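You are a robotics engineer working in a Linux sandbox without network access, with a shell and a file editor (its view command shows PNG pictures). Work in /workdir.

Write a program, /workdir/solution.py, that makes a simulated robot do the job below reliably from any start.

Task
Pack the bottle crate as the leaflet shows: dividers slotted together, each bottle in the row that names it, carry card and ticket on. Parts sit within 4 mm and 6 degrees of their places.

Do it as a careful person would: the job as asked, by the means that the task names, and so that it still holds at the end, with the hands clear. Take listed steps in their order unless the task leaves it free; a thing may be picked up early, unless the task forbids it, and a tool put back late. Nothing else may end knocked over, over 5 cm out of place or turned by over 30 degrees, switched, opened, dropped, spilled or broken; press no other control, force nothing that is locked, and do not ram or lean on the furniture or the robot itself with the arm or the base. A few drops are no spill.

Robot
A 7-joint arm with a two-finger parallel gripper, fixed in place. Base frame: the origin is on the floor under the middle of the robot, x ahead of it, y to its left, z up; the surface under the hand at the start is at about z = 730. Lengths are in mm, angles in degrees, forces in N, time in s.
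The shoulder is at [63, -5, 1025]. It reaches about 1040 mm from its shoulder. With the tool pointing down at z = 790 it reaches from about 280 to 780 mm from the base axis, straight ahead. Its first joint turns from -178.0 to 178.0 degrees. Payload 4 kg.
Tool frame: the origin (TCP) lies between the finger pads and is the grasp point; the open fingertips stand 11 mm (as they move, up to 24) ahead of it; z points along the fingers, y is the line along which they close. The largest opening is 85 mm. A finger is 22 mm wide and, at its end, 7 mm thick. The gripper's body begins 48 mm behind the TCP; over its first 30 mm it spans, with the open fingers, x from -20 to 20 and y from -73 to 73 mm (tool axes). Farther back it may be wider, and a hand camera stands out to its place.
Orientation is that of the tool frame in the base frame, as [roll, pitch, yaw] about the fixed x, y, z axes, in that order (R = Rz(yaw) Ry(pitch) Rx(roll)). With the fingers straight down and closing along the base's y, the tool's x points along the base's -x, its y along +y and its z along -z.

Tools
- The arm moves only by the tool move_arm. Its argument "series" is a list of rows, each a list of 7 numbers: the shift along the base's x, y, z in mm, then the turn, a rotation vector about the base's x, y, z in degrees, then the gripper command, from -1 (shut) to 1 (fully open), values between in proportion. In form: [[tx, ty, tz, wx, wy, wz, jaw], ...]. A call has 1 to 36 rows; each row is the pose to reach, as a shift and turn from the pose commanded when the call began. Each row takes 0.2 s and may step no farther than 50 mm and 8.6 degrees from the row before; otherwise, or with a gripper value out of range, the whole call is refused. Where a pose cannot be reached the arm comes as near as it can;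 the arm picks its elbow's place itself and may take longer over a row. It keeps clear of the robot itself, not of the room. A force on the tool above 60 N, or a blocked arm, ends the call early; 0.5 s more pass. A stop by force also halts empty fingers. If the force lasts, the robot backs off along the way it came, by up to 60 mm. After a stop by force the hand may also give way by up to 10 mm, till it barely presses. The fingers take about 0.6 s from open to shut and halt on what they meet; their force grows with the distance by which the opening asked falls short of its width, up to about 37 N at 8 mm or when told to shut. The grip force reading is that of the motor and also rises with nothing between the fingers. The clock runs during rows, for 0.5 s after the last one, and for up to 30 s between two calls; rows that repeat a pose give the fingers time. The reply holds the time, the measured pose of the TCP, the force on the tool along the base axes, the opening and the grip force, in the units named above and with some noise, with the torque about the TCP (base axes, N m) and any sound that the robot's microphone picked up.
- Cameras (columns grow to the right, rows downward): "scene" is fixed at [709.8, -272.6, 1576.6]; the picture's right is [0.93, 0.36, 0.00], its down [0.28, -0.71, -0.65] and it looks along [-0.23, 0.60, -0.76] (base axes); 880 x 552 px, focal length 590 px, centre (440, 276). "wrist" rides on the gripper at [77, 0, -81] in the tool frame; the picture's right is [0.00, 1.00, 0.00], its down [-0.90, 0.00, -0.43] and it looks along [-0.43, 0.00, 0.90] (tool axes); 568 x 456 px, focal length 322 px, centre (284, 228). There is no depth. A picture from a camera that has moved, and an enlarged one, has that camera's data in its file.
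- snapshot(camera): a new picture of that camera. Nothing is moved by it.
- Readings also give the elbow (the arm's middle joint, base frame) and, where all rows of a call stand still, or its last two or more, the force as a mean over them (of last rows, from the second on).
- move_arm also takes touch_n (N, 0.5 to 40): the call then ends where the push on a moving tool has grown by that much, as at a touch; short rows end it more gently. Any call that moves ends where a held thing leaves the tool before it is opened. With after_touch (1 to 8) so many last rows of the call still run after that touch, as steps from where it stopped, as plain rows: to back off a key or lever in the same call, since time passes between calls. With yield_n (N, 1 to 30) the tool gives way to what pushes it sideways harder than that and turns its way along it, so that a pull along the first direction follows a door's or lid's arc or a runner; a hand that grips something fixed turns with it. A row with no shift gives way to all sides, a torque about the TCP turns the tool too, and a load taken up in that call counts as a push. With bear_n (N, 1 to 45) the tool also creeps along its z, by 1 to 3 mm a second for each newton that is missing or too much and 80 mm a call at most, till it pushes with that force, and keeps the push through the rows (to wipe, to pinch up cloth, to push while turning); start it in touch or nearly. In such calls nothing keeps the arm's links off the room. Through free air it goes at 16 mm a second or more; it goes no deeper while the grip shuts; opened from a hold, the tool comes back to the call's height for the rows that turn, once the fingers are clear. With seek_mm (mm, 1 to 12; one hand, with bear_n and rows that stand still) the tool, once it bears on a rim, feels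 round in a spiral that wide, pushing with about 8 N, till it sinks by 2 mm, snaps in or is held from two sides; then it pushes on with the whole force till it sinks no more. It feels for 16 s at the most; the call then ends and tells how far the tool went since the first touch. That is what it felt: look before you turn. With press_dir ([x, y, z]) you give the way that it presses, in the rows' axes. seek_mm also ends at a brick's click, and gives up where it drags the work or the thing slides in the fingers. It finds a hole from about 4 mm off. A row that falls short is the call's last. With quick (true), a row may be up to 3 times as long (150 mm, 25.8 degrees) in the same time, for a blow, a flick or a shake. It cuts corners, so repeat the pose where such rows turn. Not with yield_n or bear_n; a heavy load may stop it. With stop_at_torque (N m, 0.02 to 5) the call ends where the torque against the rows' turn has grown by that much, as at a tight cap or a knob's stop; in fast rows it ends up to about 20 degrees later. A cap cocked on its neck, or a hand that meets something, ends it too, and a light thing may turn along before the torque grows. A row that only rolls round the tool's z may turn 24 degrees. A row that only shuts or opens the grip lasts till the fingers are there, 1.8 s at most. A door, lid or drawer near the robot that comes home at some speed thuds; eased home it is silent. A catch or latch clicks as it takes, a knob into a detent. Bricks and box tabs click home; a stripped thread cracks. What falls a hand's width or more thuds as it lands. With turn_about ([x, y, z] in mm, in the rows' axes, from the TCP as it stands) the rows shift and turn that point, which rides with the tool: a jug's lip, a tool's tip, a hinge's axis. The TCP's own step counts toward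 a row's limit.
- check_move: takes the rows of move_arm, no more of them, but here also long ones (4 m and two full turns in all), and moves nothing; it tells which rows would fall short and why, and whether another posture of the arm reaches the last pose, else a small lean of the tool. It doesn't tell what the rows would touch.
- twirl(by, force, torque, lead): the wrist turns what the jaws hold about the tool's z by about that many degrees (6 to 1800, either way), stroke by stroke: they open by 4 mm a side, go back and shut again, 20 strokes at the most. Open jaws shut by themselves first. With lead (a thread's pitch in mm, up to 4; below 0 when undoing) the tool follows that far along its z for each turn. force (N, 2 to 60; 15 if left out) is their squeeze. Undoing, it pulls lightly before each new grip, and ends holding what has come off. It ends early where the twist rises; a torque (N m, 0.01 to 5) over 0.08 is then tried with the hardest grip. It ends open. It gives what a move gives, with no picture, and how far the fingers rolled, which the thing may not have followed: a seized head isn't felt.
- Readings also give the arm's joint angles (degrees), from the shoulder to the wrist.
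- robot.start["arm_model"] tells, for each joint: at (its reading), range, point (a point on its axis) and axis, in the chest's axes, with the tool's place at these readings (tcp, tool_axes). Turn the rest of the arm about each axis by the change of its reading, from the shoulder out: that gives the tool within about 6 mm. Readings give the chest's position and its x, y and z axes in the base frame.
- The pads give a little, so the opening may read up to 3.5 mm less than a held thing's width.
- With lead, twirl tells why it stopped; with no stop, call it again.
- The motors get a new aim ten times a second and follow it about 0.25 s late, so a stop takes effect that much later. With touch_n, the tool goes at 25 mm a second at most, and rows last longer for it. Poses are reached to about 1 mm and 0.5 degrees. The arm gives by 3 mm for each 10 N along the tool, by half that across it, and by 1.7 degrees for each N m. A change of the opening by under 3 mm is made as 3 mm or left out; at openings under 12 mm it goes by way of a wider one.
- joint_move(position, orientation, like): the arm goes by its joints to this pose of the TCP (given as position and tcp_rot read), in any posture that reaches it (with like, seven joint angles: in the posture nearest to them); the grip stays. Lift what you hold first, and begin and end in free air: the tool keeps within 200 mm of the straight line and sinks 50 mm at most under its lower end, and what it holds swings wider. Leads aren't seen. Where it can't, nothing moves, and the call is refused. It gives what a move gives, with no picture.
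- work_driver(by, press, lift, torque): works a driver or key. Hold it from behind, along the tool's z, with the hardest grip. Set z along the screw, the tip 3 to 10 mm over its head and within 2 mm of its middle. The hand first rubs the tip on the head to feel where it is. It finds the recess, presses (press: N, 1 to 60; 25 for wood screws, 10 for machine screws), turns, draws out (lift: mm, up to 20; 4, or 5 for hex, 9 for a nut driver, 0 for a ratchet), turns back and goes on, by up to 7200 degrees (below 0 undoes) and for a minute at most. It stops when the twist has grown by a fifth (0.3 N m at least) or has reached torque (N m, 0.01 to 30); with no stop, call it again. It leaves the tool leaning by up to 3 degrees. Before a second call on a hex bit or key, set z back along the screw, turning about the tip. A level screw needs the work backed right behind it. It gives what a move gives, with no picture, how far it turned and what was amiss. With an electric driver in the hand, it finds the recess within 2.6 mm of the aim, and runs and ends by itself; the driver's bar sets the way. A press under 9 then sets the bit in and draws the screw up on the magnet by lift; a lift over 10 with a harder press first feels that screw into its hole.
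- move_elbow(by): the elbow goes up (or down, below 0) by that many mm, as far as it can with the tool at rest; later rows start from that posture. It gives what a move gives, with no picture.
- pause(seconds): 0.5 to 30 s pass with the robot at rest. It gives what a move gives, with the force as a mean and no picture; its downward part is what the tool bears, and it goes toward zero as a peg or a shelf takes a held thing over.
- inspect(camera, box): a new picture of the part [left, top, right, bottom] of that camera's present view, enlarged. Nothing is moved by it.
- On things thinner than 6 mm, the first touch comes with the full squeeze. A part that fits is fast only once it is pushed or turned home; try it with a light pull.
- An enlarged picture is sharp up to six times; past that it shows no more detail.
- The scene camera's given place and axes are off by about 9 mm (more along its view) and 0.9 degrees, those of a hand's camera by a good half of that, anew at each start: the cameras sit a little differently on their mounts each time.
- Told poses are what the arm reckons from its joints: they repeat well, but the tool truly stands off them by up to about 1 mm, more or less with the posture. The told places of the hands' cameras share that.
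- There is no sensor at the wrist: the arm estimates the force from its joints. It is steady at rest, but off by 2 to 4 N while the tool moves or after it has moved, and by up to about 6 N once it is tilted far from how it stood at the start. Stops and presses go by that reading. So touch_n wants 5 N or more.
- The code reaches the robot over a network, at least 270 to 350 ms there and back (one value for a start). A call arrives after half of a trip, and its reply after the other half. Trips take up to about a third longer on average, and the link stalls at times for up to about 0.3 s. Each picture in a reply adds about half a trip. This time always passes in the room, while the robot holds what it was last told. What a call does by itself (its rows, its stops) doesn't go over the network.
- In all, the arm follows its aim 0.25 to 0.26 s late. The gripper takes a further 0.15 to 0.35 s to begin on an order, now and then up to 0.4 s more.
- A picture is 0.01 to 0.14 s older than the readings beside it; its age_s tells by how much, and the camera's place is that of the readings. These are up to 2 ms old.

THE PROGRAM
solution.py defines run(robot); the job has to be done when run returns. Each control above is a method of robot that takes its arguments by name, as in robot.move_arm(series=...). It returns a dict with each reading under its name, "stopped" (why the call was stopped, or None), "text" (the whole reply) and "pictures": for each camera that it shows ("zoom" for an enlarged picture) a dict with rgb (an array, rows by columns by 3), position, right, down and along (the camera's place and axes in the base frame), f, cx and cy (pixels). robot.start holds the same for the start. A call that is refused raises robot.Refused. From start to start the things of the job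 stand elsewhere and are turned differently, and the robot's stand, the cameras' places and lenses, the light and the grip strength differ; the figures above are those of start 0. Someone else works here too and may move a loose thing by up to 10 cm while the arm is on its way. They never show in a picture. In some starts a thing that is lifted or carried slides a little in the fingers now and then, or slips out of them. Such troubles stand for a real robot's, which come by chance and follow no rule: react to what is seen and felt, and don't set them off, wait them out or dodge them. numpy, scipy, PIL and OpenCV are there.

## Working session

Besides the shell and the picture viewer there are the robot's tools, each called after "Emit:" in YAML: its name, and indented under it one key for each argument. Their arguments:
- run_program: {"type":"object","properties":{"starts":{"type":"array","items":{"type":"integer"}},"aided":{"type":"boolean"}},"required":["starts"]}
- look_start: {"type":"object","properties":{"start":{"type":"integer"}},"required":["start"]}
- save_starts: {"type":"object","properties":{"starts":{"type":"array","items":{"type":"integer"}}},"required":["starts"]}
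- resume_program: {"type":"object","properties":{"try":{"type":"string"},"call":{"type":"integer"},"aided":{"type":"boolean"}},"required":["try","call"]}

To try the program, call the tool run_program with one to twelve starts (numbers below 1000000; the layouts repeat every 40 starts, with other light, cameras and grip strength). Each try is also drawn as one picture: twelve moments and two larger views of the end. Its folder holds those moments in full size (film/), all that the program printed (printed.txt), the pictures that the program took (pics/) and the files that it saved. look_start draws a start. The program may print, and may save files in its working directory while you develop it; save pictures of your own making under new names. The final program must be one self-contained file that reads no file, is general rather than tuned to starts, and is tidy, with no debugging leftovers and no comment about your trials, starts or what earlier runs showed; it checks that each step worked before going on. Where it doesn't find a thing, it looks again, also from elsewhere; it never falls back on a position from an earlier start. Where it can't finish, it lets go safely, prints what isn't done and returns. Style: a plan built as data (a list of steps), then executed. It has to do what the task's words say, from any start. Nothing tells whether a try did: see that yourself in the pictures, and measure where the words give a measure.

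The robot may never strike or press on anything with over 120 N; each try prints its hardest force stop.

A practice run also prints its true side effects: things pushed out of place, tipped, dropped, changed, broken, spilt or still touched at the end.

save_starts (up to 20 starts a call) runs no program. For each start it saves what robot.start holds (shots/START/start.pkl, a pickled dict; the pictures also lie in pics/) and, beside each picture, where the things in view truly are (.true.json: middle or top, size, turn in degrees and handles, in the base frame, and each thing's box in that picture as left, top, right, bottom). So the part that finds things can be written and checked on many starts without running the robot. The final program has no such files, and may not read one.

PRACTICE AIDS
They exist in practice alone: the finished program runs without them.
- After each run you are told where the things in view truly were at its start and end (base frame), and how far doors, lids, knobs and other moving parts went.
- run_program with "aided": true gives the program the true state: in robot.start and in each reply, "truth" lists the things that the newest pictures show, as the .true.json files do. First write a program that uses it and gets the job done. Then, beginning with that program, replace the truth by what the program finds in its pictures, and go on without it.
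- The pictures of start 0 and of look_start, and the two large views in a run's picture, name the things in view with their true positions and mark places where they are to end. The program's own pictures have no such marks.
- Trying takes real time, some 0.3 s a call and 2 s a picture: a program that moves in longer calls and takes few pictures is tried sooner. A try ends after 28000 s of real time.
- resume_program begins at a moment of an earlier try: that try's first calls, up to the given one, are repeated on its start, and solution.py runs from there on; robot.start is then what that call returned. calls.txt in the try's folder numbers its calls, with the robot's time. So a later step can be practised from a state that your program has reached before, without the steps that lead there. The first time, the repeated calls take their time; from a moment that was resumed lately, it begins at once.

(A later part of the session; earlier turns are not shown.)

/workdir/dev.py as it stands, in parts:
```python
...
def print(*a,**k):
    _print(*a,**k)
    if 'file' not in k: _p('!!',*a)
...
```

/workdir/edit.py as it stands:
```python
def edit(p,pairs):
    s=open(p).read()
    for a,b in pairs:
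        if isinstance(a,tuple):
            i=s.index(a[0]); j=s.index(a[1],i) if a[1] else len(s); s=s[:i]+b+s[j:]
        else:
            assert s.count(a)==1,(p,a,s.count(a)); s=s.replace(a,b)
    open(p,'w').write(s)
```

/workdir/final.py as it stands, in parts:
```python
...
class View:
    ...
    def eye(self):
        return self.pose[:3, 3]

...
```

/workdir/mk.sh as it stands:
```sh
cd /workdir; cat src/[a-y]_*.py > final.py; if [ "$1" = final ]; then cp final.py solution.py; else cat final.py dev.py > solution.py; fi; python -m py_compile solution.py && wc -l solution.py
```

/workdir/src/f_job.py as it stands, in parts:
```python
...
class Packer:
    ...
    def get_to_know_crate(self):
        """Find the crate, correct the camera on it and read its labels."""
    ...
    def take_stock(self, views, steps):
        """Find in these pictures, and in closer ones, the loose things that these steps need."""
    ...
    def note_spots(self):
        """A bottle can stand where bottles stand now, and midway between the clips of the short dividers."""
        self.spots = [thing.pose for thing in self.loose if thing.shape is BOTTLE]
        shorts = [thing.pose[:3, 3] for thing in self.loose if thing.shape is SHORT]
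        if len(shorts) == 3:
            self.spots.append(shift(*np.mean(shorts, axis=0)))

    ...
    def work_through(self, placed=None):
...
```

```bash
cd /workdir && sed -n 331,620p src/f_job.py; cat dev.py
```

```text
        """Where a bottle that is gripped so can be stood: pairs of a cost and the bottle's pose, the best first."""
        places = [spot @ turn(z=yaw) for spot in self.free_spots() for yaw in range(0, 360, 20)]
        options = [(self.awkwardness(place @ grasp, grip, relief), place) for place in places]
        return sorted((option for option in options if option[0] < AWKWARD), key=lambda option: option[0])

    def choose_righting(self, bottle, known):
        """How to grip a fallen bottle so that the hand is clear of everything, there and where it is stood up.

        Returns the bottle with its x along the hand's, the tool's pose in its frame and the grip; or None.
        """
        relief, tilt, options = self.relief(known), tilt_of(bottle.pose), []
        for grip, (yaw, side), lean in itertools.product(FINGER_POINTS, ((0, 1), (180, -1)), range(0, 91, 10)):
            if abs(tilt - lean) > 55 or (grip in BODY_GRIPS and min(lean, tilt) < 60):
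                continue
            source, grasp = bottle.pose @ turn(z=yaw), grasp_across(grip, side * lean)
            first = self.awkwardness(source @ grasp, grip, relief)
            if first < AWKWARD:
                options += [(first + second, bottle._replace(pose=source), grasp, grip)
                            for second, _ in self.places_for(grasp, grip, relief)[:1]]
        return min(options, key=lambda option: option[0])[1:] if options else None

    def set_down(self, place):
        """Put the held bottle on a free spot."""
        self.travel(place @ inv(self.hold))
        self.check_hold(self.view())
        for touch in (8, 12):      # a leaning hand may seem to touch when it doesn't
            if self.arm.feel(shift(z=-6) @ place @ inv(self.hold), touch) < 9:
                break
        self.loose.append(self.held._replace(pose=place))
        self.let_go()

    def make_room(self, fallen):
        """Move the standing bottle that is most in the way of a fallen one's cap to a free spot."""
        cap = fallen.pose @ shift(z=120)
        near = [thing for thing in self.loose if thing.shape is BOTTLE and not leans(thing.pose) and gap(thing.pose, cap) < 190]
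        spots = [spot for spot in self.free_spots() if gap(spot, cap) > 200]
        if not near or not spots:
            raise Trouble("there is no room to stand it up")
        thing = min(near, key=lambda thing: gap(thing.pose, cap))
        spot = min(spots, key=lambda spot: abs(self.arm.polar(spot)[0] - 500))
        self.set_down(self.crate.pose @ self.take(thing, Step(BOTTLE, inv(self.crate.pose) @ spot, thing.name)))

    def stand_up(self, known):
        """Set a fallen bottle on its foot, where another thing has stood."""
        while self.choose_righting(known, known) is None:
            self.make_room(known)
        found = fit_stray(self.look_about(known.pose @ shift(z=70), (-70, 0, 70)), known.pose, self.others(known))
        way = self.choose_righting(known._replace(pose=found.pose), known)
        if found.support < 0.65 or way is None:
            raise Trouble("it does not lie where it was seen")
        bottle, grasp, grip = way
        self.arm.jaw = self.arm.jaw_for(grip.opening)
        self.travel(bottle.pose @ grasp)
        self.arm.line(shift(z=40) @ bottle.pose @ grasp)
        self.pick_up(known, bottle, grasp, grip)
        places = [place for _, place in self.places_for(grasp, grip, self.relief())[:20]]
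        height = max(pose[2, 3] for pose in [self.arm.aim] + [self.raised(place @ grasp) for place in places])
        self.arm.line(at_height(self.arm.aim, height + 10))
        for place in places:
            if self.arm.can_follow(self.arm.arc(self.raised(place @ grasp)) + [place @ grasp]):
                self.set_down(place)
                return
        raise Trouble("the arm cannot stand it up")

    def stand_all_up(self):
        for _ in range(5):
            fallen = [thing for thing in self.loose if thing.shape is BOTTLE and leans(thing.pose)]
            if not fallen:
                return
            self.stand_up(fallen[0])
        raise Trouble("a bottle could not be stood up")

    # ---- putting it in

    def tool_for(self, place):
        """The tool's pose that puts the held thing at this pose in the crate's frame."""
        return self.crate.pose @ place @ inv(self.hold)

    def line_up(self, entry):
        """Bring the held thing over its place, by a fresh look at it and at the crate."""
        aside = shift(x=-110 if self.held.shape is CARD else 0)      # the card hides what is under it
        for attempt in range(3):
            view = self.view_from(self.tool_for(entry @ aside))
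            self.check_hold(view)
            if self.check_crate(view, just_seen=attempt > 0):
                self.travel(self.tool_for(entry))
                return
            self.follow_crate([view] + self.look_about(self.crate.pose, self.arm.roll(self.arm.aim) + np.array([-40, 40, 0])))
        raise Trouble("the crate is not where it was seen")

    def lower_in(self, entry):
        """Lower the held thing by touch until it is seated."""
        for nudge in NUDGES:
            self.line_up(entry @ shift(*nudge))
            short = self.arm.feel(self.tool_for(entry @ shift(*nudge, -2)), touch=10)
            self.check_grip()
            if short > RIM + 5:
                raise Trouble("something is in its place")
            if short < ENGAGED[self.held.shape]:
                shape, tool = self.held.shape, self.arm.aim
                self.let_go()
                if short > 5:      # it stands high, or it has slid down in the fingers
                    self.press_home(tool, self.crate.pose @ entry @ shift(z=shape.height))
                return
        raise Trouble("it does not go in")

    def press_home(self, tool, top):
        """Press on the top of a thing with shut fingers, till it is as low as it should be."""
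        tool = shift(*(top[:3, 3] - apply(tool, [0, 0, TIP]))) @ tool
        self.arm.grip(0)
        self.arm.line(shift(z=20) @ tool)
        short = self.arm.feel(shift(z=-3) @ tool, touch=12, step=4)
        self.rise()
        if short > 7:
            raise Trouble("it stands too high")

    def feel_for_slot(self, entry):
        """Try the ticket's foot at several places in the pocket's mouth, and leave it where it goes deepest."""
        def depth_at(nudge):
            there = shift(*nudge) @ entry
            self.arm.line(self.tool_for(there @ shift(z=14)))
            short = self.arm.feel(self.tool_for(there @ shift(z=-9)), touch=5, step=2)
            self.check_grip()
            return 9 - short

        depths = {}
        for nudge in SLOT_NUDGES:
            depths[nudge] = depth_at(nudge)
            if depths[nudge] > 3.5:
                return
            self.arm.line(self.arm.aim @ shift(z=-6))
        if depth_at(max(depths, key=depths.get)) < -5:
            raise Trouble("it misses the pocket")

    def post_ticket(self, entry):
        """Stand the tilted ticket in the pocket's mouth, loosen the grip and ease it upright, so that it slides in."""
        self.line_up(entry @ shift(z=60))
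        for height in (60, 16):
            self.arm.line(self.tool_for(entry @ shift(z=height)))
            if not self.check_crate(self.view(), just_seen=True):
                raise Trouble("the pocket is not where it was seen")
        self.feel_for_slot(entry)
        self.held = None
        self.arm.grip(7)
        lean = np.degrees(np.arcsin(abs(self.arm.aim[:3, 2] @ self.crate.pose[:3, 0])))
        inmost = -87.5 - 0.2 * max(0.0, lean - 20)      # a leaning hand meets the carry card sooner
        self.stroke([(-94, 56, 1.5), (inmost, 58.5, 1.0), (inmost, 58.5, 1.0), (-102, 100, 15.0)])
        tool = inv(self.crate.pose) @ self.arm.aim
        if not self.ticket_sits():      # it still leans out: push it upright from in front
            self.arm.grip(0)
            self.travel(self.crate.pose @ tool)
            self.stroke([(-107, 80, 15.0), (-107, 54, 6.0), (-94, 54, 1.5), (-96, 54, 1.0), (-104, 100, 15.0)])

    def stroke(self, path):
        """Lead the fingertips along the crate's front. path: their y and z in its frame, and mm for each row."""
        for y, z, step in path:
            tips = apply(inv(self.crate.pose) @ self.arm.aim, [0, 0, TIP])
            self.arm.line(shift(*self.crate.pose[:3, :3] @ [0, y - tips[1], z - tips[2]]) @ self.arm.aim, step)

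    def let_go(self):
        self.arm.grip(self.grip.width + (10 if self.held.shape in DIVIDERS else 12))
        self.held = None
        self.rise()

    def put_back(self):
        """Free the hand: set what it still holds down where it came from."""
        for nudge in (0, 1.5, -1.5, 0) if self.held and self.arm.width > 1 else ():
            home = self.held.pose @ shift(y=nudge)
            if nudge or gap(home @ inv(self.hold), self.arm.aim) > 1:
                self.rise()
                if self.holds():
                    self.check_hold(self.view())
                self.travel(home @ inv(self.hold))
            if self.arm.feel(shift(z=-2) @ home @ inv(self.hold), touch=8) < 17 or self.held.shape not in PLATES:
                break      # else the plate stands on its clips, not in them
        if self.held:
            self.let_go()
        self.rise()

    # ---- checking

    def shown_in_place(self, step, views):
        """The pose of the step's thing, if the pictures show it at or near its place; else None."""
        others = [self.crate._replace(shape=filled_crate(self.done))]
        thing = Thing(step.shape, self.crate.pose @ step.place, step.name)
        if step.shape in DIVIDERS:      # the crate holds these lengthwise
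            found = fit(views, step.shape, thing.pose, others, (1, 5), (2.0, 2.0))
        else:
            found = fit_standing(views, thing, others, 5.0)
        if step.shape is BOTTLE and kind_of_bottle(views, found.pose) != step.name:
            return None
        return found.pose if found.support > 0.55 and found.count >= (120 if step.shape is CARD else 30) else None

    def ticket_sits(self):
        """Whether the ticket's blue reaches just as high as it does when the ticket is down in the pocket."""
        view = self.look_at_front(self.crate.pose)
        self.check_crate(view)
        below, above = (blue_share([view], [blueness(view)], self.crate.pose @ TICKET_PLACE, heights)
                        for heights in ((33, 37), (52, 56)))
        return below > 0.35 and above < 0.35 * below

    def find_placed(self, step):
        """Look for the step's thing in its place: from here and, failing that, from several sides."""
        if step.shape is TICKET:
            return self.crate.pose @ step.place if self.ticket_sits() else None
        self.fill_crate(self.done + [step])
        view = self.view()
        pose = self.shown_in_place(step, [view]) if step.shape is CARD or self.check_crate(view) else None
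        if pose is None or self.askew(step, pose):
            views = self.look_about(self.crate.pose, (-90, 0, 90))
            self.follow_crate(views)
            pose = self.shown_in_place(step, views)
        self.fill_crate(self.done)
        return pose

    def askew(self, step, pose):
        """Whether a bottle or the carry card, which have some play, should be set down anew."""
        off = inv(self.crate.pose @ step.place) @ pose
        if step.shape is CARD:
            return norm(off[:2, 3]) > 2.4 or abs(yaw_of(off)) > 3
        return step.shape is BOTTLE and norm(off[:2, 3]) > 3.0

    # ---- the whole job

    def fill_crate(self, steps):
        self.crate = self.crate._replace(shape=filled_crate(steps))

    def carry_out(self, step, placed):
        """Do one step. placed: the thing's pose, if it is in the crate already."""
        self.stand_all_up()
        for _ in range(3):
            if placed is not None and not self.askew(step, placed):
                return
            thing = self.nearest(step.name) if placed is None else Thing(step.shape, placed, step.name)
            entry = self.take(thing, step)
            if step.shape is TICKET:
                self.post_ticket(entry)
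            else:
                self.lower_in(entry)
            placed = self.find_placed(step)
            if placed is None:
                raise Trouble("it is not seen in its place")
        if self.askew(step, placed):
            print(f"{step.name}: it is in, but stays a little askew")

    def recover(self):
        """Free the hand and find out anew how things stand. Returns the present thing's pose, if it is in the crate."""
        self.put_back()
        views = self.survey()
        self.follow_crate(views)
        placed = self.find_placed(self.todo[0])
        self.take_stock(views, self.todo if placed is None else self.todo[1:])
        return placed

    def work_through(self, placed=None):
        troubles = 0
        while self.todo:
            try:
                self.carry_out(self.todo[0], self.recover() if troubles else placed)
            except (Trouble, self.robot.Refused) as trouble:
                print(f"{self.todo[0].name}: {trouble}")
                troubles += 1
                if troubles == ATTEMPTS:
                    raise
            else:
                self.done.append(self.todo.pop(0))
                self.fill_crate(self.done)
                placed, troubles, self.tried = None, 0, []

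    def pack(self):
        views = self.get_to_know_crate()
        self.take_stock(views, self.todo)
        self.note_spots()
        self.work_through()
        self.todo = [self.done.pop(-2)]      # the carry card lies loose, and the hand has worked beside it
        self.work_through(self.find_placed(self.todo[0]))


def run(robot):
    packer = Packer(robot)
    try:
        packer.pack()
        print("The crate is packed.")
    except (Trouble, robot.Refused) as trouble:
        print(f"Giving up: {trouble}. Not done: {', '.join(step.name for step in packer.todo)}.")
        with contextlib.suppress(Trouble, robot.Refused):
            packer.put_back()


# ==== development logging ====
import pickle, time, traceback
_LOG=[]; _L=open('log.txt','w'); _S={'truth':[], 'tag':'start','calls':0,'t':0}
def _p(*x): print(f"[{_S['calls']} {_S['t']:.0f}s]",*[np.round(a,1) if isinstance(a,np.ndarray) else a for a in x],file=_L,flush=True)
np.set_printoptions(suppress=True,linewidth=200)
def _tp(t):
    p=standing(t['centre'][0],t['centre'][1],t['foot_top_z'][0],t['yaw'])
    if 'crate' in t['name']: p=p@shift(y=4.4)
    if 'card' in t['name']: p=p@turn(z=90)
    return p
def _err(name,pose):
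    c=[t for t in _S['truth'] if name in t['name']]
    if not c: return ''
    t=min(c,key=lambda t:gap(_tp(t),pose)); d=inv(pose)@_tp(t)
    return f"truth{np.round(d[:3,3],1)} yaw {wrap(yaw_of(d),180):.1f} tilt {t['tilt']}" if gap(_tp(t),pose)<40 else ''
_DROPS={}; _NDROPS=0; _POOL=list(range(19))
def _maybe_drop(r,k):
    p=_S['packer']; i=len(p.done)
    if i not in _DROPS or not p.held or p.lowest(p.arm.aim)<TRAY+15: return
    rows=k['series']
    if _DROPS[i]>=len(rows): _DROPS[i]-=len(rows); return
    j=_DROPS.pop(i); jaw=p.arm.jaw_for(p.arm.width+7)
    rows=[row[:6]+[jaw if m>=j-2 else row[6]] for m,row in enumerate(rows[:j+2])]
    r.move_arm(series=rows+rows[-1:]*3); out=r.move_arm(series=[[0]*6+[-1]]*4)
    out['stopped']=f'TEST DROP at {np.round(out["position"]).tolist()} crate frame {apply(inv(p.crate.pose),out["position"]).round().tolist()}'; return out
class _Robot:
    def __init__(s,r): s.r=r; s.start=r.start; s.Refused=r.Refused; _S['truth']=r.start.get('truth',[]); s.last=r.start
    def __getattr__(s,n):
        def call(**k):
            out=_maybe_drop(s.r,k) if n=='move_arm' and _DROPS else None
            out=out or getattr(s.r,n)(**k); _S['calls']+=1
            if 't' in out: _S['t']=out['t']
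            if 'truth' in out and out.get('pictures'): _S['truth']=out['truth']
            if 'position' in out and n!='check_move':
                s.last=out
                if out['stopped']: _p('   stop:',out['stopped'][:90],np.array(out['wrist_force']),out['width'])
                if 'short' in out['text'] or 'reach' in out['text']: _p('   TEXT',out['text'][-420:].replace(chr(10),' '))
                if 'sound' in out['text'] or 'thud' in out['text']: _p('   SOUND',out['text'][-150:])
                _S['elbow']=min(_S.get('elbow',9999),out['elbow'][2])
            for p in out.get('pictures',{}).values():
                _LOG.append(dict(tag=_S['tag'],call=_S['calls'],pic={**p,'rgb':cv2.imencode('.png',p['rgb'])[1]},width=s.last['width'],truth=out.get('truth')))
            return out
        return call
def _wrap(owner,name,show):
    f=owner[name] if isinstance(owner,dict) else getattr(owner,name)
    def g(*a,**k):
        old=_S['tag']; _S['tag']=old+'/'+name
        try:
            out=f(*a,**k); show(out,*a); return out
        finally: _S['tag']=old
    owner.__setitem__(name,g) if isinstance(owner,dict) else setattr(owner,name,g)
_G=globals()
def _fit(out,views,shape,pose,*a):
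    if _S['tag'].replace('/fit_standing','').split('/')[-2] in('take','check_crate','check_hold','shown_in_place','stand_up'):
        d=inv(pose)@out.pose; _p('  ',_S['tag'].split('/')[-2],shape.name,f'sup {out.support:.2f} e {out.ends:.2f} n {out.count} d',d[:3,3],rotvec(d),_err(shape.name if shape is not BOTTLE else 'small',out.pose))
_wrap(_G,'fit',_fit)
_wrap(_G,'best_rival',lambda out,*a:_p('   rival',round(out,2)))
_wrap(_G,'blue_share',lambda out,*a:_p('   blue',round(out,2)) if 'ticket_sits' in _S['tag'] else None)
_wrap(_G,'calibrate',lambda out,lens,v,t:_p('calib',len(t),lens.error[:3,3],rotvec(lens.error).round(2).tolist(),_err('crate',out[0])))
_wrap(_G,'match_tints',lambda out,t,k:_p('tints',' '.join(f'{dict(out).get(i,"?")[:4]}:{h:.0f}/{s:.2f}' for i,(h,s) in enumerate(t))))
_wrap(Packer,'take_stock',lambda out,s,v,st:_p('stock',' '.join(f'{t.name[:5]}({t.pose[0,3]:.0f},{t.pose[1,3]:.0f})'+(f'[z{t.pose[2,3]:.0f} tilt {tilt_of(t.pose):.0f}]' if tilt_of(t.pose)>0.01 else '') for t in [s.crate]+s.loose)))
_wrap(Packer,'choose',lambda out,s,t,st:_p(st.name,'lean',round(float(180-tilt_of(out[1]))),'strain',round(s.arm.strain(out[0].pose@out[1],s.crate.pose@out[2]@out[1])),'joints',s.arm.joints.round()))
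_wrap(Packer,'choose_righting',lambda out,s,b,k:_p('righting',apply(b.pose,[0,0,58]),round(tilt_of(b.pose)),out and (round(180-tilt_of(out[1])),out[2].width)))
_wrap(Arm,'can_follow',lambda out,s,p:_p('   can follow',out,p[-1][:3,3],round(yaw_of(p[-1])),round(s.stretch(p[-1]))))
_wrap(Packer,'pick_up',lambda out,s,*a:_p('   picked',s.arm.joints.round(),s.arm.width))
_wrap(Packer,'let_go',lambda out,s,*a:_p('   let go',s.arm.joints.round()))
_wrap(Arm,'feel',lambda out,s,*a:_p('   feel short',round(out,1),s.force,s.width))
for _n in ('take','check_crate','check_hold','find_placed','shown_in_place','ticket_sits','line_up','post_ticket','survey','look_about','read_labels','press_home','stand_up','set_down'): _wrap(Packer,_n,lambda *a:None)
_run=run; _print=print
def print(*a,**k):
    _print(*a,**k)
    if 'file' not in k: _p('!!',*a)
def run(robot):
    t0=time.process_time(); packers=[]
    init=Packer.__init__
    def keep(s,r):
        init(s,r); packers.append(s); _S['packer']=s
        g=np.random.default_rng(int(r.start['pictures']['wrist']['rgb'].sum()))
        for i in g.choice(_POOL,_NDROPS,replace=False): _DROPS[int(i)]=int(g.integers(1,24))
    Packer.__init__=keep
    try: _run(_Robot(robot))
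    finally:
        _p('end cpu',round(time.process_time()-t0),'lowest elbow',_S.get('elbow'))
        pickle.dump(dict(log=_LOG,truth=robot.start.get('truth'),mount=packers[0].lens.mount,error=packers[0].lens.error,crate=packers[0].crate and packers[0].crate.pose,start={k:v for k,v in robot.start.items() if k!='pictures'}),open('data.pkl','wb'))
```

```bash
cd /workdir && cat > p43.py <<'EOF'
from edit import edit
edit('src/f_job.py',[
('''    def pack(self):
        views = self.get_to_know_crate()
        self.take_stock(views, self.todo)
        self.note_spots()
        self.work_through()
''','''    def get_ready(self):
        for attempt in range(1, 4):
            try:
                self.take_stock(self.get_to_know_crate(), self.todo)
                self.note_spots()
                return
            except (Trouble, self.robot.Refused) as trouble:
                print(f"looking round: {trouble}")
                self.lens.error = np.eye(4)
                if attempt == 3:
                    raise

    def pack(self):
        self.get_ready()
        self.work_through()
''')])
EOF
python p43.py && sh mk.sh && cp -r src src_v043
```

```text
1742 solution.py
```

Emit:
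run_program:
  starts: [161,174,160,125,162,82,203,207]
  aided: true

```text
start 161: the program ran to its end; ended at 783 s after 357 calls; force stops 0; side effects: none; picture: runs/043_start161/film.png
truly, at the start (base frame, mm): bottle crate middle [248.0, 454.0, 780.0], turned -45.0 degrees; short divider middle [-93.0, 571.0, 767.0], turned -45.0 degrees; short divider middle [-69.0, 595.0, 767.0], turned -45.0 degrees; short divider middle [-45.0, 619.0, 767.0], turned -45.0 degrees; long divider middle [11.0, 612.0, 767.0], turned -45.0 degrees; long divider middle [35.0, 636.0, 767.0], turned -45.0 degrees; carry card middle [109.0, 711.0, 765.0], turned -45.0 degrees; round ticket middle [30.0, 497.0, 756.0], turned -45.0 degrees; small olive oil bottle middle [495.0, 262.0, 792.0], turned -146.0 degrees; small olive oil bottle middle [442.0, 89.0, 792.0], turned 29.0 degrees; small olive oil bottle middle [491.0, 378.0, 792.0], turned -72.0 degrees; small vinegar bottle middle [438.0, 205.0, 792.0], turned 103.0 degrees; small vinegar bottle middle [322.0, 209.0, 792.0], turned -45.0 degrees; small vinegar bottle middle [612.0, 258.0, 792.0], turned 2.0 degrees; small date syrup bottle middle [498.0, 145.0, 792.0], turned 140.0 degrees; small date syrup bottle middle [555.0, 202.0, 792.0], turned -109.0 degrees
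truly, at the end (base frame, mm): bottle crate middle [248.0, 454.0, 780.0], turned -45.0 degrees; short divider middle [250.0, 457.0, 769.0], turned -136.0 degrees; short divider middle [215.0, 493.0, 769.0], turned -135.0 degrees; short divider middle [285.0, 422.0, 769.0], turned -135.0 degrees; long divider middle [268.0, 475.0, 769.0], turned -45.0 degrees; long divider middle [233.0, 440.0, 769.0], turned -45.0 degrees; carry card middle [252.0, 459.0, 861.0], turned -46.0 degrees; round ticket middle [190.0, 397.0, 756.0], turned -46.0 degrees; small olive oil bottle middle [198.0, 510.0, 794.0], turned -56.0 degrees; small olive oil bottle middle [233.0, 545.0, 794.0], turned 149.0 degrees; small olive oil bottle middle [162.0, 475.0, 794.0], turned 18.0 degrees; small vinegar bottle middle [233.0, 474.0, 794.0], turned -152.0 degrees; small vinegar bottle middle [270.0, 509.0, 794.0], turned 44.0 degrees; small vinegar bottle middle [198.0, 440.0, 794.0], turned -43.0 degrees; small date syrup bottle middle [303.0, 475.0, 794.0], turned -115.0 degrees; small date syrup bottle middle [269.0, 440.0, 794.0], turned -4.0 degrees
The crate is packed.

start 174: the program ran to its end; ended at 880 s after 397 calls; force stops 0; side effects: none; picture: runs/043_start174/film.png
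truly, at the start (base frame, mm): bottle crate middle [441.0, 57.0, 780.0], turned -80.0 degrees; short divider middle [286.0, 401.0, 767.0], turned -92.0 degrees; short divider middle [320.0, 400.0, 767.0], turned -92.0 degrees; short divider middle [354.0, 399.0, 767.0], turned -92.0 degrees; long divider middle [386.0, 352.0, 767.0], turned -92.0 degrees; long divider middle [420.0, 351.0, 767.0], turned -92.0 degrees; carry card middle [526.0, 347.0, 765.0], turned -92.0 degrees; round ticket middle [314.0, 260.0, 756.0], turned -92.0 degrees; small olive oil bottle middle [485.0, -265.0, 792.0], turned 169.0 degrees; small olive oil bottle middle [325.0, -350.0, 792.0], turned -16.0 degrees; small olive oil bottle middle [565.0, -180.0, 792.0], turned -117.0 degrees; small vinegar bottle middle [405.0, -265.0, 792.0], turned 58.0 degrees; small vinegar bottle middle [325.0, -180.0, 792.0], turned -90.0 degrees; small vinegar bottle middle [565.0, -350.0, 792.0], turned -43.0 degrees; small date syrup bottle middle [405.0, -350.0, 792.0], turned 95.0 degrees; small date syrup bottle middle [485.0, -350.0, 792.0], turned -154.0 degrees
truly, at the end (base frame, mm): bottle crate middle [441.0, 57.0, 780.0], turned -80.0 degrees; short divider middle [445.0, 58.0, 769.0], turned -170.0 degrees; short divider middle [436.0, 108.0, 769.0], turned -169.0 degrees; short divider middle [453.0, 10.0, 769.0], turned -170.0 degrees; long divider middle [469.0, 63.0, 769.0], turned -80.0 degrees; long divider middle [420.0, 54.0, 769.0], turned -80.0 degrees; carry card middle [446.0, 59.0, 861.0], turned -79.0 degrees; round ticket middle [360.0, 43.0, 756.0], turned -80.0 degrees; small olive oil bottle middle [432.0, 133.0, 794.0], turned -91.0 degrees; small olive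 oil bottle middle [481.0, 141.0, 794.0], turned 85.0 degrees; small olive oil bottle middle [382.0, 123.0, 794.0], turned -20.0 degrees; small vinegar bottle middle [440.0, 83.0, 794.0], turned 159.0 degrees; small vinegar bottle middle [490.0, 92.0, 794.0], turned 10.0 degrees; small vinegar bottle middle [392.0, 74.0, 794.0], turned 57.0 degrees; small date syrup bottle middle [497.0, 42.0, 794.0], turned 135.0 degrees; small date syrup bottle middle [449.0, 34.0, 794.0], turned -114.0 degrees
rose water: stopped in row 4: the held thing left the tool; the commanded pose is now the measured one
The crate is packed.

start 160: the program ran to its end; ended at 841 s after 382 calls; force stops 0; side effects: none; picture: runs/043_start160/film.png
truly, at the start (base frame, mm): bottle crate middle [455.0, 392.0, 780.0], turned -57.0 degrees; short divider middle [108.0, 518.0, 767.0], turned -45.0 degrees; short divider middle [132.0, 542.0, 767.0], turned -45.0 degrees; short divider middle [156.0, 566.0, 767.0], turned -45.0 degrees; long divider middle [212.0, 559.0, 767.0], turned -45.0 degrees; long divider middle [236.0, 583.0, 767.0], turned -45.0 degrees; carry card middle [311.0, 658.0, 765.0], turned -45.0 degrees; round ticket middle [231.0, 443.0, 756.0], turned -45.0 degrees; small olive oil bottle middle [707.0, 191.0, 792.0], turned -146.0 degrees; small olive oil bottle middle [654.0, 18.0, 792.0], turned 29.0 degrees; small olive oil bottle middle [704.0, 308.0, 792.0], turned -72.0 degrees; small vinegar bottle middle [651.0, 134.0, 792.0], turned 103.0 degrees; small vinegar bottle middle [534.0, 138.0, 792.0], turned -45.0 degrees; small vinegar bottle middle [824.0, 187.0, 792.0], turned 2.0 degrees; small date syrup bottle middle [711.0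, 74.0, 792.0], turned 140.0 degrees; small date syrup bottle middle [767.0, 131.0, 792.0], turned -109.0 degrees
truly, at the end (base frame, mm): bottle crate middle [455.0, 392.0, 780.0], turned -57.0 degrees; short divider middle [459.0, 394.0, 769.0], turned -148.0 degrees; short divider middle [432.0, 436.0, 769.0], turned -148.0 degrees; short divider middle [485.0, 352.0, 769.0], turned -147.0 degrees; long divider middle [437.0, 380.0, 769.0], turned -57.0 degrees; carry card middle [459.0, 394.0, 861.0], turned -58.0 degrees; round ticket middle [386.0, 348.0, 756.0], turned -57.0 degrees; small olive oil bottle middle [418.0, 455.0, 794.0], turned -53.0 degrees; small olive oil bottle middle [459.0, 483.0, 794.0], turned 136.0 degrees; small olive oil bottle middle [376.0, 429.0, 794.0], turned 21.0 degrees; small vinegar bottle middle [444.0, 414.0, 794.0], turned -150.0 degrees; small vinegar bottle middle [403.0, 387.0, 794.0], turned 109.0 degrees; small date syrup bottle middle [515.0, 399.0, 794.0], turned -113.0 degrees; small date syrup bottle middle [471.0, 371.0, 794.0], turned -2.0 degrees; small date syrup bottle middle [430.0, 346.0, 794.0], turned 57.0 degrees; small rose water bottle middle [498.0, 330.0, 794.0], turned 157.0 degrees
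The crate is packed.

start 125: the program ran to its end; ended at 796 s after 370 calls; force stops 0; side effects: none; picture: runs/043_start125/film.png
truly, at the start (base frame, mm): bottle crate middle [262.0, 433.0, 780.0], turned -50.0 degrees; short divider middle [-112.0, 571.0, 767.0], turned -43.0 degrees; short divider middle [-89.0, 596.0, 767.0], turned -43.0 degrees; short divider middle [-66.0, 621.0, 767.0], turned -43.0 degrees; long divider middle [-10.0, 615.0, 767.0], turned -43.0 degrees; long divider middle [13.0, 640.0, 767.0], turned -43.0 degrees; carry card middle [85.0, 717.0, 765.0], turned -43.0 degrees; round ticket middle [13.0, 500.0, 756.0], turned -43.0 degrees; small olive oil bottle middle [495.0, 262.0, 792.0], turned -146.0 degrees; small olive oil bottle middle [442.0, 89.0, 792.0], turned 29.0 degrees; small olive oil bottle middle [491.0, 378.0, 792.0], turned -72.0 degrees; small vinegar bottle middle [438.0, 205.0, 792.0], turned 103.0 degrees; small vinegar bottle middle [322.0, 209.0, 792.0], turned -45.0 degrees; small vinegar bottle middle [612.0, 258.0, 792.0], turned 2.0 degrees; small date syrup bottle middle [498.0, 145.0, 792.0], turned 140.0 degrees; small date syrup bottle middle [555.0, 202.0, 792.0], turned -109.0 degrees
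truly, at the end (base frame, mm): bottle crate middle [261.0, 432.0, 780.0], turned -50.0 degrees; short divider middle [264.0, 435.0, 769.0], turned -141.0 degrees; short divider middle [232.0, 473.0, 769.0], turned -140.0 degrees; short divider middle [296.0, 396.0, 769.0], turned -141.0 degrees; long divider middle [283.0, 451.0, 769.0], turned -50.0 degrees; long divider middle [245.0, 419.0, 769.0], turned -50.0 degrees; carry card middle [266.0, 436.0, 861.0], turned -51.0 degrees; round ticket middle [199.0, 380.0, 756.0], turned -50.0 degrees; small olive oil bottle middle [216.0, 492.0, 794.0], turned -61.0 degrees; small olive oil bottle middle [254.0, 525.0, 794.0], turned 144.0 degrees; small olive oil bottle middle [178.0, 461.0, 794.0], turned 12.0 degrees; small vinegar bottle middle [249.0, 455.0, 794.0], turned -157.0 degrees; small vinegar bottle middle [286.0, 487.0, 794.0], turned 40.0 degrees; small vinegar bottle middle [209.0, 423.0, 794.0], turned 102.0 degrees; small date syrup bottle middle [318.0, 447.0, 794.0], turned -122.0 degrees; small date syrup bottle middle [280.0, 416.0, 794.0], turned -15.0 degrees
The crate is packed.

start 162: the program ran to its end; ended at 957 s after 437 calls; force stops 0; side effects: none; picture: runs/043_start162/film.png
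truly, at the start (base frame, mm): bottle crate middle [325.0, 361.0, 780.0], turned -50.0 degrees; short divider middle [-20.0, 485.0, 767.0], turned -47.0 degrees; short divider middle [5.0, 508.0, 767.0], turned -47.0 degrees; short divider middle [30.0, 531.0, 767.0], turned -47.0 degrees; long divider middle [86.0, 522.0, 767.0], turned -47.0 degrees; long divider middle [111.0, 545.0, 767.0], turned -47.0 degrees; carry card middle [188.0, 617.0, 765.0], turned -47.0 degrees; round ticket middle [101.0, 406.0, 756.0], turned -47.0 degrees; small olive oil bottle middle [601.0, 156.0, 792.0], turned -146.0 degrees; small olive oil bottle middle [548.0, -17.0, 792.0], turned 29.0 degrees; small olive oil bottle middle [597.0, 272.0, 792.0], turned -72.0 degrees; small vinegar bottle middle [544.0, 99.0, 792.0], turned 103.0 degrees; small vinegar bottle middle [428.0, 103.0, 792.0], turned -45.0 degrees; small vinegar bottle middle [718.0, 152.0, 792.0], turned 2.0 degrees; small date syrup bottle middle [605.0, 39.0, 792.0], turned 140.0 degrees; small date syrup bottle middle [661.0, 96.0, 792.0], turned -109.0 degrees
truly, at the end (base frame, mm): bottle crate middle [325.0, 361.0, 780.0], turned -50.0 degrees; short divider middle [296.0, 402.0, 769.0], turned -140.0 degrees; short divider middle [359.0, 325.0, 769.0], turned -140.0 degrees; carry card middle [327.0, 364.0, 861.0], turned -50.0 degrees; round ticket middle [262.0, 308.0, 756.0], turned -49.0 degrees; small olive oil bottle middle [279.0, 420.0, 794.0], turned -46.0 degrees; small olive oil bottle middle [317.0, 453.0, 794.0], turned 160.0 degrees; small olive oil bottle middle [241.0, 388.0, 794.0], turned 28.0 degrees; small vinegar bottle middle [312.0, 382.0, 794.0], turned -142.0 degrees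; small vinegar bottle middle [350.0, 414.0, 794.0], turned 55.0 degrees; small vinegar bottle middle [274.0, 351.0, 794.0], turned 117.0 degrees; small date syrup bottle middle [382.0, 377.0, 794.0], turned -104.0 degrees; small date syrup bottle middle [345.0, 345.0, 794.0], turned 7.0 degrees; small date syrup bottle middle [305.0, 312.0, 794.0], turned 65.0 degrees; small rose water bottle middle [376.0, 306.0, 794.0], turned 166.0 degrees; small rose water bottle middle [414.0, 338.0, 794.0], turned 108.0 degrees
ticket: the arm fell short of a pose
ticket: it is not where it was seen
The crate is packed.

start 82: the program ran to its end; ended at 1132 s after 521 calls; force stops 0; side effects: none; picture: runs/043_start82/film.png
truly, at the start (base frame, mm): bottle crate middle [325.0, 360.0, 780.0], turned -50.0 degrees; short divider middle [-19.0, 485.0, 767.0], turned -47.0 degrees; short divider middle [5.0, 508.0, 767.0], turned -47.0 degrees; short divider middle [30.0, 531.0, 767.0], turned -47.0 degrees; long divider middle [86.0, 521.0, 767.0], turned -47.0 degrees; long divider middle [111.0, 545.0, 767.0], turned -47.0 degrees; carry card middle [188.0, 617.0, 765.0], turned -47.0 degrees; round ticket middle [101.0, 406.0, 756.0], turned -47.0 degrees; small olive oil bottle middle [601.0, 156.0, 792.0], turned -146.0 degrees; small olive oil bottle middle [548.0, -18.0, 792.0], turned 29.0 degrees; small olive oil bottle middle [598.0, 272.0, 792.0], turned -72.0 degrees; small vinegar bottle middle [544.0, 99.0, 792.0], turned 103.0 degrees; small vinegar bottle middle [428.0, 103.0, 792.0], turned -45.0 degrees; small vinegar bottle middle [718.0, 152.0, 792.0], turned 2.0 degrees; small date syrup bottle middle [605.0, 39.0,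 792.0], turned 140.0 degrees; small date syrup bottle middle [661.0, 95.0, 792.0], turned -109.0 degrees
truly, at the end (base frame, mm): bottle crate middle [324.0, 360.0, 780.0], turned -50.0 degrees; short divider middle [327.0, 363.0, 769.0], turned -140.0 degrees; short divider middle [296.0, 401.0, 769.0], turned -140.0 degrees; short divider middle [360.0, 324.0, 769.0], turned -140.0 degrees; long divider middle [347.0, 378.0, 769.0], turned -50.0 degrees; long divider middle [308.0, 346.0, 769.0], turned -50.0 degrees; carry card middle [328.0, 362.0, 861.0], turned -50.0 degrees; round ticket middle [262.0, 307.0, 756.0], turned -50.0 degrees; small olive oil bottle middle [279.0, 420.0, 794.0], turned -43.0 degrees; small olive oil bottle middle [317.0, 452.0, 794.0], turned 159.0 degrees; small olive oil bottle middle [241.0, 387.0, 794.0], turned 28.0 degrees; small vinegar bottle middle [311.0, 380.0, 794.0], turned -142.0 degrees; small vinegar bottle middle [350.0, 412.0, 794.0], turned 52.0 degrees; small vinegar bottle middle [273.0, 349.0, 794.0], turned 117.0 degrees; small date syrup bottle middle [345.0, 342.0, 794.0], turned 6.0 degrees; small date syrup bottle middle [305.0, 311.0, 794.0], turned 65.0 degrees
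ticket: the arm fell short of a pose
ticket: it is not where it was seen
ticket: the arm fell short of a pose
ticket: the arm fell short of a pose
ticket: the arm fell short of a pose
The crate is packed.

start 203: the program ran to its end; ended at 788 s after 359 calls; force stops 0; side effects: none; picture: runs/043_start203/film.png
truly, at the start (base frame, mm): bottle crate middle [399.0, 315.0, 780.0], turned -52.0 degrees; short divider middle [4.0, 457.0, 767.0], turned -44.0 degrees; short divider middle [27.0, 481.0, 767.0], turned -44.0 degrees; short divider middle [51.0, 506.0, 767.0], turned -44.0 degrees; long divider middle [107.0, 499.0, 767.0], turned -44.0 degrees; long divider middle [131.0, 524.0, 767.0], turned -44.0 degrees; carry card middle [204.0, 600.0, 765.0], turned -44.0 degrees; round ticket middle [128.0, 384.0, 756.0], turned -44.0 degrees; small olive oil bottle middle [636.0, 120.0, 792.0], turned -146.0 degrees; small olive oil bottle middle [583.0, -53.0, 792.0], turned 29.0 degrees; small olive oil bottle middle [633.0, 237.0, 792.0], turned -72.0 degrees; small vinegar bottle middle [580.0, 64.0, 792.0], turned 103.0 degrees; small vinegar bottle middle [463.0, 67.0, 792.0], turned -45.0 degrees; small vinegar bottle middle [753.0, 117.0, 792.0], turned 2.0 degrees; small date syrup bottle middle [640.0, 4.0, 792.0], turned 140.0 degrees; small date syrup bottle middle [696.0, 60.0, 792.0], turned -109.0 degrees
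truly, at the end (base frame, mm): bottle crate middle [399.0, 316.0, 780.0], turned -52.0 degrees; short divider middle [403.0, 319.0, 769.0], turned -142.0 degrees; short divider middle [372.0, 359.0, 769.0], turned -142.0 degrees; short divider middle [434.0, 280.0, 769.0], turned -142.0 degrees; long divider middle [423.0, 335.0, 769.0], turned -52.0 degrees; long divider middle [383.0, 304.0, 769.0], turned -52.0 degrees; carry card middle [403.0, 319.0, 861.0], turned -52.0 degrees; round ticket middle [336.0, 266.0, 756.0], turned 128.0 degrees; small olive oil bottle middle [357.0, 378.0, 794.0], turned -33.0 degrees; small olive oil bottle middle [397.0, 409.0, 794.0], turned 157.0 degrees; small olive oil bottle middle [319.0, 347.0, 794.0], turned 26.0 degrees; small vinegar bottle middle [388.0, 338.0, 794.0], turned -149.0 degrees; small vinegar bottle middle [348.0, 307.0, 794.0], turned 116.0 degrees; small date syrup bottle middle [459.0, 330.0, 794.0], turned -108.0 degrees; small date syrup bottle middle [419.0, 299.0, 794.0], turned 4.0 degrees; small date syrup bottle middle [380.0, 267.0, 794.0], turned 63.0 degrees
The crate is packed.

start 207: the program ran to its end; ended at 796 s after 356 calls; force stops 0; side effects: none; picture: runs/043_start207/film.png
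truly, at the start (base frame, mm): bottle crate middle [429.0, 176.0, 780.0], turned -90.0 degrees; short divider middle [283.0, 511.0, 767.0], turned -90.0 degrees; short divider middle [317.0, 511.0, 767.0], turned -90.0 degrees; short divider middle [351.0, 510.0, 767.0], turned -90.0 degrees; long divider middle [384.0, 465.0, 767.0], turned -90.0 degrees; long divider middle [418.0, 465.0, 767.0], turned -90.0 degrees; carry card middle [524.0, 464.0, 765.0], turned -90.0 degrees; round ticket middle [316.0, 371.0, 756.0], turned -90.0 degrees; small olive oil bottle middle [485.0, -165.0, 792.0], turned 169.0 degrees; small olive oil bottle middle [325.0, -250.0, 792.0], turned -16.0 degrees; small olive oil bottle middle [565.0, -80.0, 792.0], turned -117.0 degrees; small vinegar bottle middle [405.0, -165.0, 792.0], turned 58.0 degrees; small vinegar bottle middle [325.0, -80.0, 792.0], turned -90.0 degrees; small vinegar bottle middle [565.0, -250.0, 792.0], turned -43.0 degrees; small date syrup bottle middle [405.0, -250.0, 792.0], turned 95.0 degrees; small date syrup bottle middle [485.0, -250.0, 792.0], turned -154.0 degrees
truly, at the end (base frame, mm): bottle crate middle [429.0, 175.0, 780.0], turned -90.0 degrees; short divider middle [433.0, 175.0, 769.0], turned 180.0 degrees; short divider middle [434.0, 225.0, 769.0], turned 180.0 degrees; short divider middle [433.0, 124.0, 769.0], turned 180.0 degrees; long divider middle [458.0, 174.0, 769.0], turned -90.0 degrees; long divider middle [409.0, 175.0, 769.0], turned -90.0 degrees; carry card middle [433.0, 174.0, 861.0], turned -90.0 degrees; round ticket middle [348.0, 175.0, 756.0], turned -90.0 degrees; small olive oil bottle middle [432.0, 248.0, 794.0], turned -101.0 degrees; small olive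 oil bottle middle [482.0, 249.0, 794.0], turned 74.0 degrees; small olive oil bottle middle [383.0, 249.0, 794.0], turned -27.0 degrees; small vinegar bottle middle [433.0, 200.0, 794.0], turned 148.0 degrees; small vinegar bottle middle [483.0, 198.0, 794.0], turned 0.0 degrees; small vinegar bottle middle [383.0, 199.0, 794.0], turned 47.0 degrees; small date syrup bottle middle [484.0, 149.0, 794.0], turned -175.0 degrees; small date syrup bottle middle [433.0, 149.0, 794.0], turned -64.0 degrees
The crate is packed.
```

```bash
cd /workdir && python ev.py 043; awk '/ticket lean/{f=1} f' runs/043_start82/log.txt | cut -c1-420 | head -60
```

```text
043_start125 15 worst card:0.1,2.0,0 b12:-1.5,-0.0,0 b11:-0.3,1.2,0 b20:0.1,-1.1,0 tilt 2 yaw 1.0 rows True card [[0.3, 0.6], [0.1, 2.0]]
043_start160 15 worst b21:1.3,-2.4,0 b01:2.0,-1.1,0 b20:1.8,-0.3,0 b11:0.6,-1.6,0 tilt 0 yaw 1.0 rows True card [[1.0, 0.9], [0.5, 0.0]]
043_start161 15 worst card:-0.7,2.0,0 b10:1.7,0.0,0 S+1:-1.2,-0.9,0 b20:-1.0,-0.7,0 tilt 0 yaw 1.0 rows True card [[0.7, 0.5], [-0.7, 2.0]]
043_start162 15 worst b01:0.2,-1.7,0 S+0:-0.2,-1.6,0 S+1:-0.6,-1.5,0 b00:-0.6,-1.4,0 tilt 0 yaw 1.0 rows True card [[-1.0, -0.9], [-0.6, 2.6], [-1.0, -0.9]]
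043_start174 15 worst b20:-0.5,-1.9,0 S+1:-1.6,-0.7,0 b01:-1.4,-0.1,0 card:-1.1,0.9,0 tilt 1 yaw 1.0 rows True card [[-0.1, 0.7], [-1.1, 0.9]]
043_start203 15 worst b10:1.7,1.9,0 b02:1.3,1.6,0 b20:0.9,1.5,0 b00:0.5,1.3,0 tilt 0 yaw 0.0 rows True card [[0.1, 0.6]]
043_start207 15 worst b01:2.0,-1.4,0 b10:2.0,-0.4,0 b00:1.0,-1.4,0 b20:1.0,0.6,0 tilt 0 yaw 0.0 rows True card [[1.0, -0.4]]
043_start82 15 worst b21:2.3,0.1,0 b10:1.9,-1.1,0 b11:1.3,-1.5,0 b02:1.0,-0.6,0 tilt 0 yaw 0.0 rows True card [[1.0, -0.1]]
[327 745s] ticket lean 35 strain 0 joints [62. 26. 13. 96. -6. 59. -7.]
[331 753s]    take ticket sup 0.98 e 0.96 n 51 d [ 0.1 -0.3  0. ] [ 0.  0. -0.] truth[-0.4 -0.3  0. ] yaw -0.1 tilt 0
[333 756s]    take ticket sup 1.00 e 1.00 n 52 d [0.1 0.2 0. ] [ 0.   0.  -0.2] truth[-0.5 -0.5  0. ] yaw 0.1 tilt 0
[334 758s]    feel short -0.4 [ 0.1  0.7 -1.3] 20.7
[337 765s]    picked [ 101.   40.    3.   76.   17.   94. -148.] 1.9
[339 767s]    check_crate crate sup 0.92 e 0.91 n 61 d [0.9 1.5 0. ] [ 0.   0.  -0.2] truth[-2.6 -1.3  0. ] yaw 0.2 tilt 0
[341 770s]    TEXT 5, 0.08, 0.16] width: 1.9 grasp_force: 27.7 joint angles: [95.1, 23.7, 2.3, 117.4, 39.6, 64.9, -175.7] elbow: [49.9, 169.0, 1410.0] out of reach, approached as far as the arm can: row 2 (row 2: the arm would meet the robot's body; short by 24.0 mm and 0.0 degrees) joints allow a turn about the tool's z of: [0.0, -360.0] chest position: [0.2, 0.0, 1024.9] chest axes: [[1.0, 0.0, 0.0], [0.0, 1.0, 0.0
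[341 770s] !! ticket: the arm fell short of a pose
[345 782s]    feel short 1.7 [-1.1  1.2  3.5] 1.9
[347 786s]    let go [  97.   42.   -4.   78.   20.   91. -153.]
[366 822s]    check_crate crate sup 0.85 e 0.86 n 154 d [0.  0.9 0. ] [0.  0.  0.2] truth[-2.  -0.5  0. ] yaw -0.1 tilt 0
[368 824s]    check_crate crate sup 0.85 e 0.86 n 155 d [-0.2 -0.   0. ] [ 0.  0. -0.] truth[-1.8 -0.4  0. ] yaw -0.0 tilt 0
[368 824s]    blue 0.0
[368 824s]    blue 0.0
[368 824s] tints ?:60/0.01
[368 824s] stock crate(329,362) ticke(103,405)
[368 824s] ticket lean 35 strain 2 joints [  5.  15. -66. 122.  17.  53.  49.]
[373 839s]    take ticket sup 0.58 e 0.53 n 55 d [ 6.4 -1.7  0. ] [ 0.   0.  -1.1] truth[-8.  -0.1  0. ] yaw 0.1 tilt 0
[373 839s] !! ticket: it is not where it was seen
[392 877s]    check_crate crate sup 0.86 e 0.93 n 154 d [-0.1  1.   0. ] [0.  0.  0.1] truth[-2.  -0.6  0. ] yaw -0.0 tilt 0
[394 879s]    check_crate crate sup 0.88 e 0.93 n 154 d [-0.2 -0.1  0. ] [ 0.  0. -0.] truth[-1.8 -0.5  0. ] yaw 0.0 tilt 0
[394 879s]    blue 0.0
[394 879s]    blue 0.0
[394 879s] tints 
[394 879s] stock crate(329,362) ticke(102,404)
[394 879s] ticket lean 35 strain 0 joints [  1.  19. -74. 122.  23.  55.  41.]
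[399 896s]    take ticket sup 0.96 e 0.96 n 56 d [-0.1 -0.2  0. ] [0. 0. 0.] truth[-1.1 -0.1  0. ] yaw -0.4 tilt 0
[401 898s]    take ticket sup 1.00 e 1.00 n 54 d [-0.3  0.2  0. ] [ 0.   0.  -0.3] truth[-0.9 -0.4  0. ] yaw -0.1 tilt 0
[402 901s]    feel short 0.1 [0.3 0.4 0.5] 20.0
[405 908s]    picked [  92.   40.  -14.   76.   25.   97. -156.] 1.9
[407 910s]    check_crate crate sup 0.82 e 0.88 n 61 d [1.  0.6 0. ] [ 0.   0.  -0.3] truth[-2.8 -1.1  0. ] yaw 0.3 tilt 0
[409 912s]    TEXT , -0.06, 0.02] width: 1.9 grasp_force: 27.5 joint angles: [95.9, 23.5, 3.3, 117.3, 39.3, 64.8, -175.4] elbow: [47.9, 168.0, 1410.1] out of reach, approached as far as the arm can: row 2 (row 2: the arm would meet the robot's body; short by 25.0 mm and 0.0 degrees) joints allow a turn about the tool's z of: [0.0, -360.0] chest position: [0.2, 0.0, 1024.9] chest axes: [[1.0, 0.0, 0.0], [0.0, 1.0, 0.0
[409 912s] !! ticket: the arm fell short of a pose
[413 924s]    stop: stopped in row 19: the force on the tool changed by as much as was asked; the commanded po [-0.5  0.9  0.8] 1.9
[413 924s]    feel short 4.7 [-0.5  0.9  0.8] 1.9
[415 929s]    let go [  98.   42.   -3.   79.   20.   90. -152.]
[434 965s]    check_crate crate sup 0.86 e 0.86 n 154 d [-0.2  1.2  0. ] [0.  0.  0.1] truth[-1.8 -0.7  0. ] yaw 0.0 tilt 0
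[436 966s]    check_crate crate sup 0.85 e 0.93 n 154 d [ 0.2 -0.   0. ] [ 0.   0.  -0.1] truth[-2.  -0.7  0. ] yaw 0.1 tilt 0
[436 966s]    blue 0.0
[436 966s]    blue 0.0
[436 966s] tints ?:120/0.01
[436 966s] stock crate(329,362) ticke(102,404)
[436 966s] ticket lean 10 strain 0 joints [  4.  16. -67. 122.  18.  53.  48.]
[441 982s]    take ticket sup 0.96 e 0.93 n 97 d [-0.3 -0.8  0. ] [ 0.   0.  -0.6] truth[-1.9 -0.5  0. ] yaw 0.3 tilt 0
[443 984s]    take ticket sup 0.98 e 0.96 n 56 d [-0.3 -0.   0. ] [ 0.   0.  -0.1] truth[-1.6 -0.5  0. ] yaw 0.3 tilt 0
[444 987s]    feel short -0.2 [-0.8 -1.  -0.9] 20.0
[447 993s]    picked [  74.   25.  -22.   93.   16.   72. -148.] 1.9
[449 995s]    check_crate crate sup 0.95 e 0.97 n 116 d [0.1 0.4 0. ] [ 0.  0. -0.] truth[-2.1 -1.1  0. ] yaw 0.1 tilt 0
[452 999s]    check_crate crate sup 0.83 e 0.88 n 99 d [-0.   0.5  0. ] [ 0.   0.  -0.2] truth[-2.1 -1.6  0. ] yaw 0.3 tilt 0
[453 1001s]    TEXT -0.15, -0.04] width: 1.9 grasp_force: 27.6 joint angles: [97.7, 19.8, 23.4, 138.8, 50.8, 17.4, -176.4] elbow: [45.9, 144.1, 1419.9] out of reach, approached as far as the arm can: row 1 (row 1: the arm would meet the robot's body; short by 11.0 mm and 0.0 degrees) joints allow a turn about the tool's z of: [0.0, -360.0] chest position: [0.2, 0.0, 1024.9] chest axes: [[1.0, 0.0, 0.0], [0.0, 1.0, 0.
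[453 1001s] !! ticket: the arm fell short of a pose
[454 1002s]    TEXT  -0.16, -0.12] width: 1.9 grasp_force: 27.6 joint angles: [98.3, 13.2, 23.1, 136.1, 39.9, 25.3, -163.8] elbow: [51.0, 99.0, 1434.1] out of reach, approached as far as the arm can: row 2 (row 2: the arm would meet the robot's body; short by 10.0 mm and 0.0 degrees) joints allow a turn about the tool's z of: [0.0, -360.0] chest position: [0.2, 0.0, 1024.9] chest axes: [[1.0, 0.0, 0.0], [0.0, 1.0, 0.
[454 1002s] !! ticket: the arm fell short of a pose
[458 1015s]    stop: stopped in row 19: the force on the tool changed by as much as was asked; the commanded po [0.6 0.5 0.8] 1.9
[458 1015s]    feel short 2.2 [0.6 0.5 0.8] 1.9
[460 1020s]    let go [  94.   25.    5.   97.    6.   65. -138.]
[480 1060s]    check_crate crate sup 0.88 e 0.89 n 155 d [-0.3  0.7  0. ] [0.  0.  0.1] truth[-1.8 -0.4  0. ] yaw -0.0 tilt 0
[482 1062s]    check_crate crate sup 0.88 e 0.96 n 154 d [ 0.2 -0.   0. ] [ 0.  0. -0.] truth[-2.  -0.4  0. ] yaw 0.0 tilt 0
[482 1062s]    blue 0.0
[482 1062s]    blue 0.0
```

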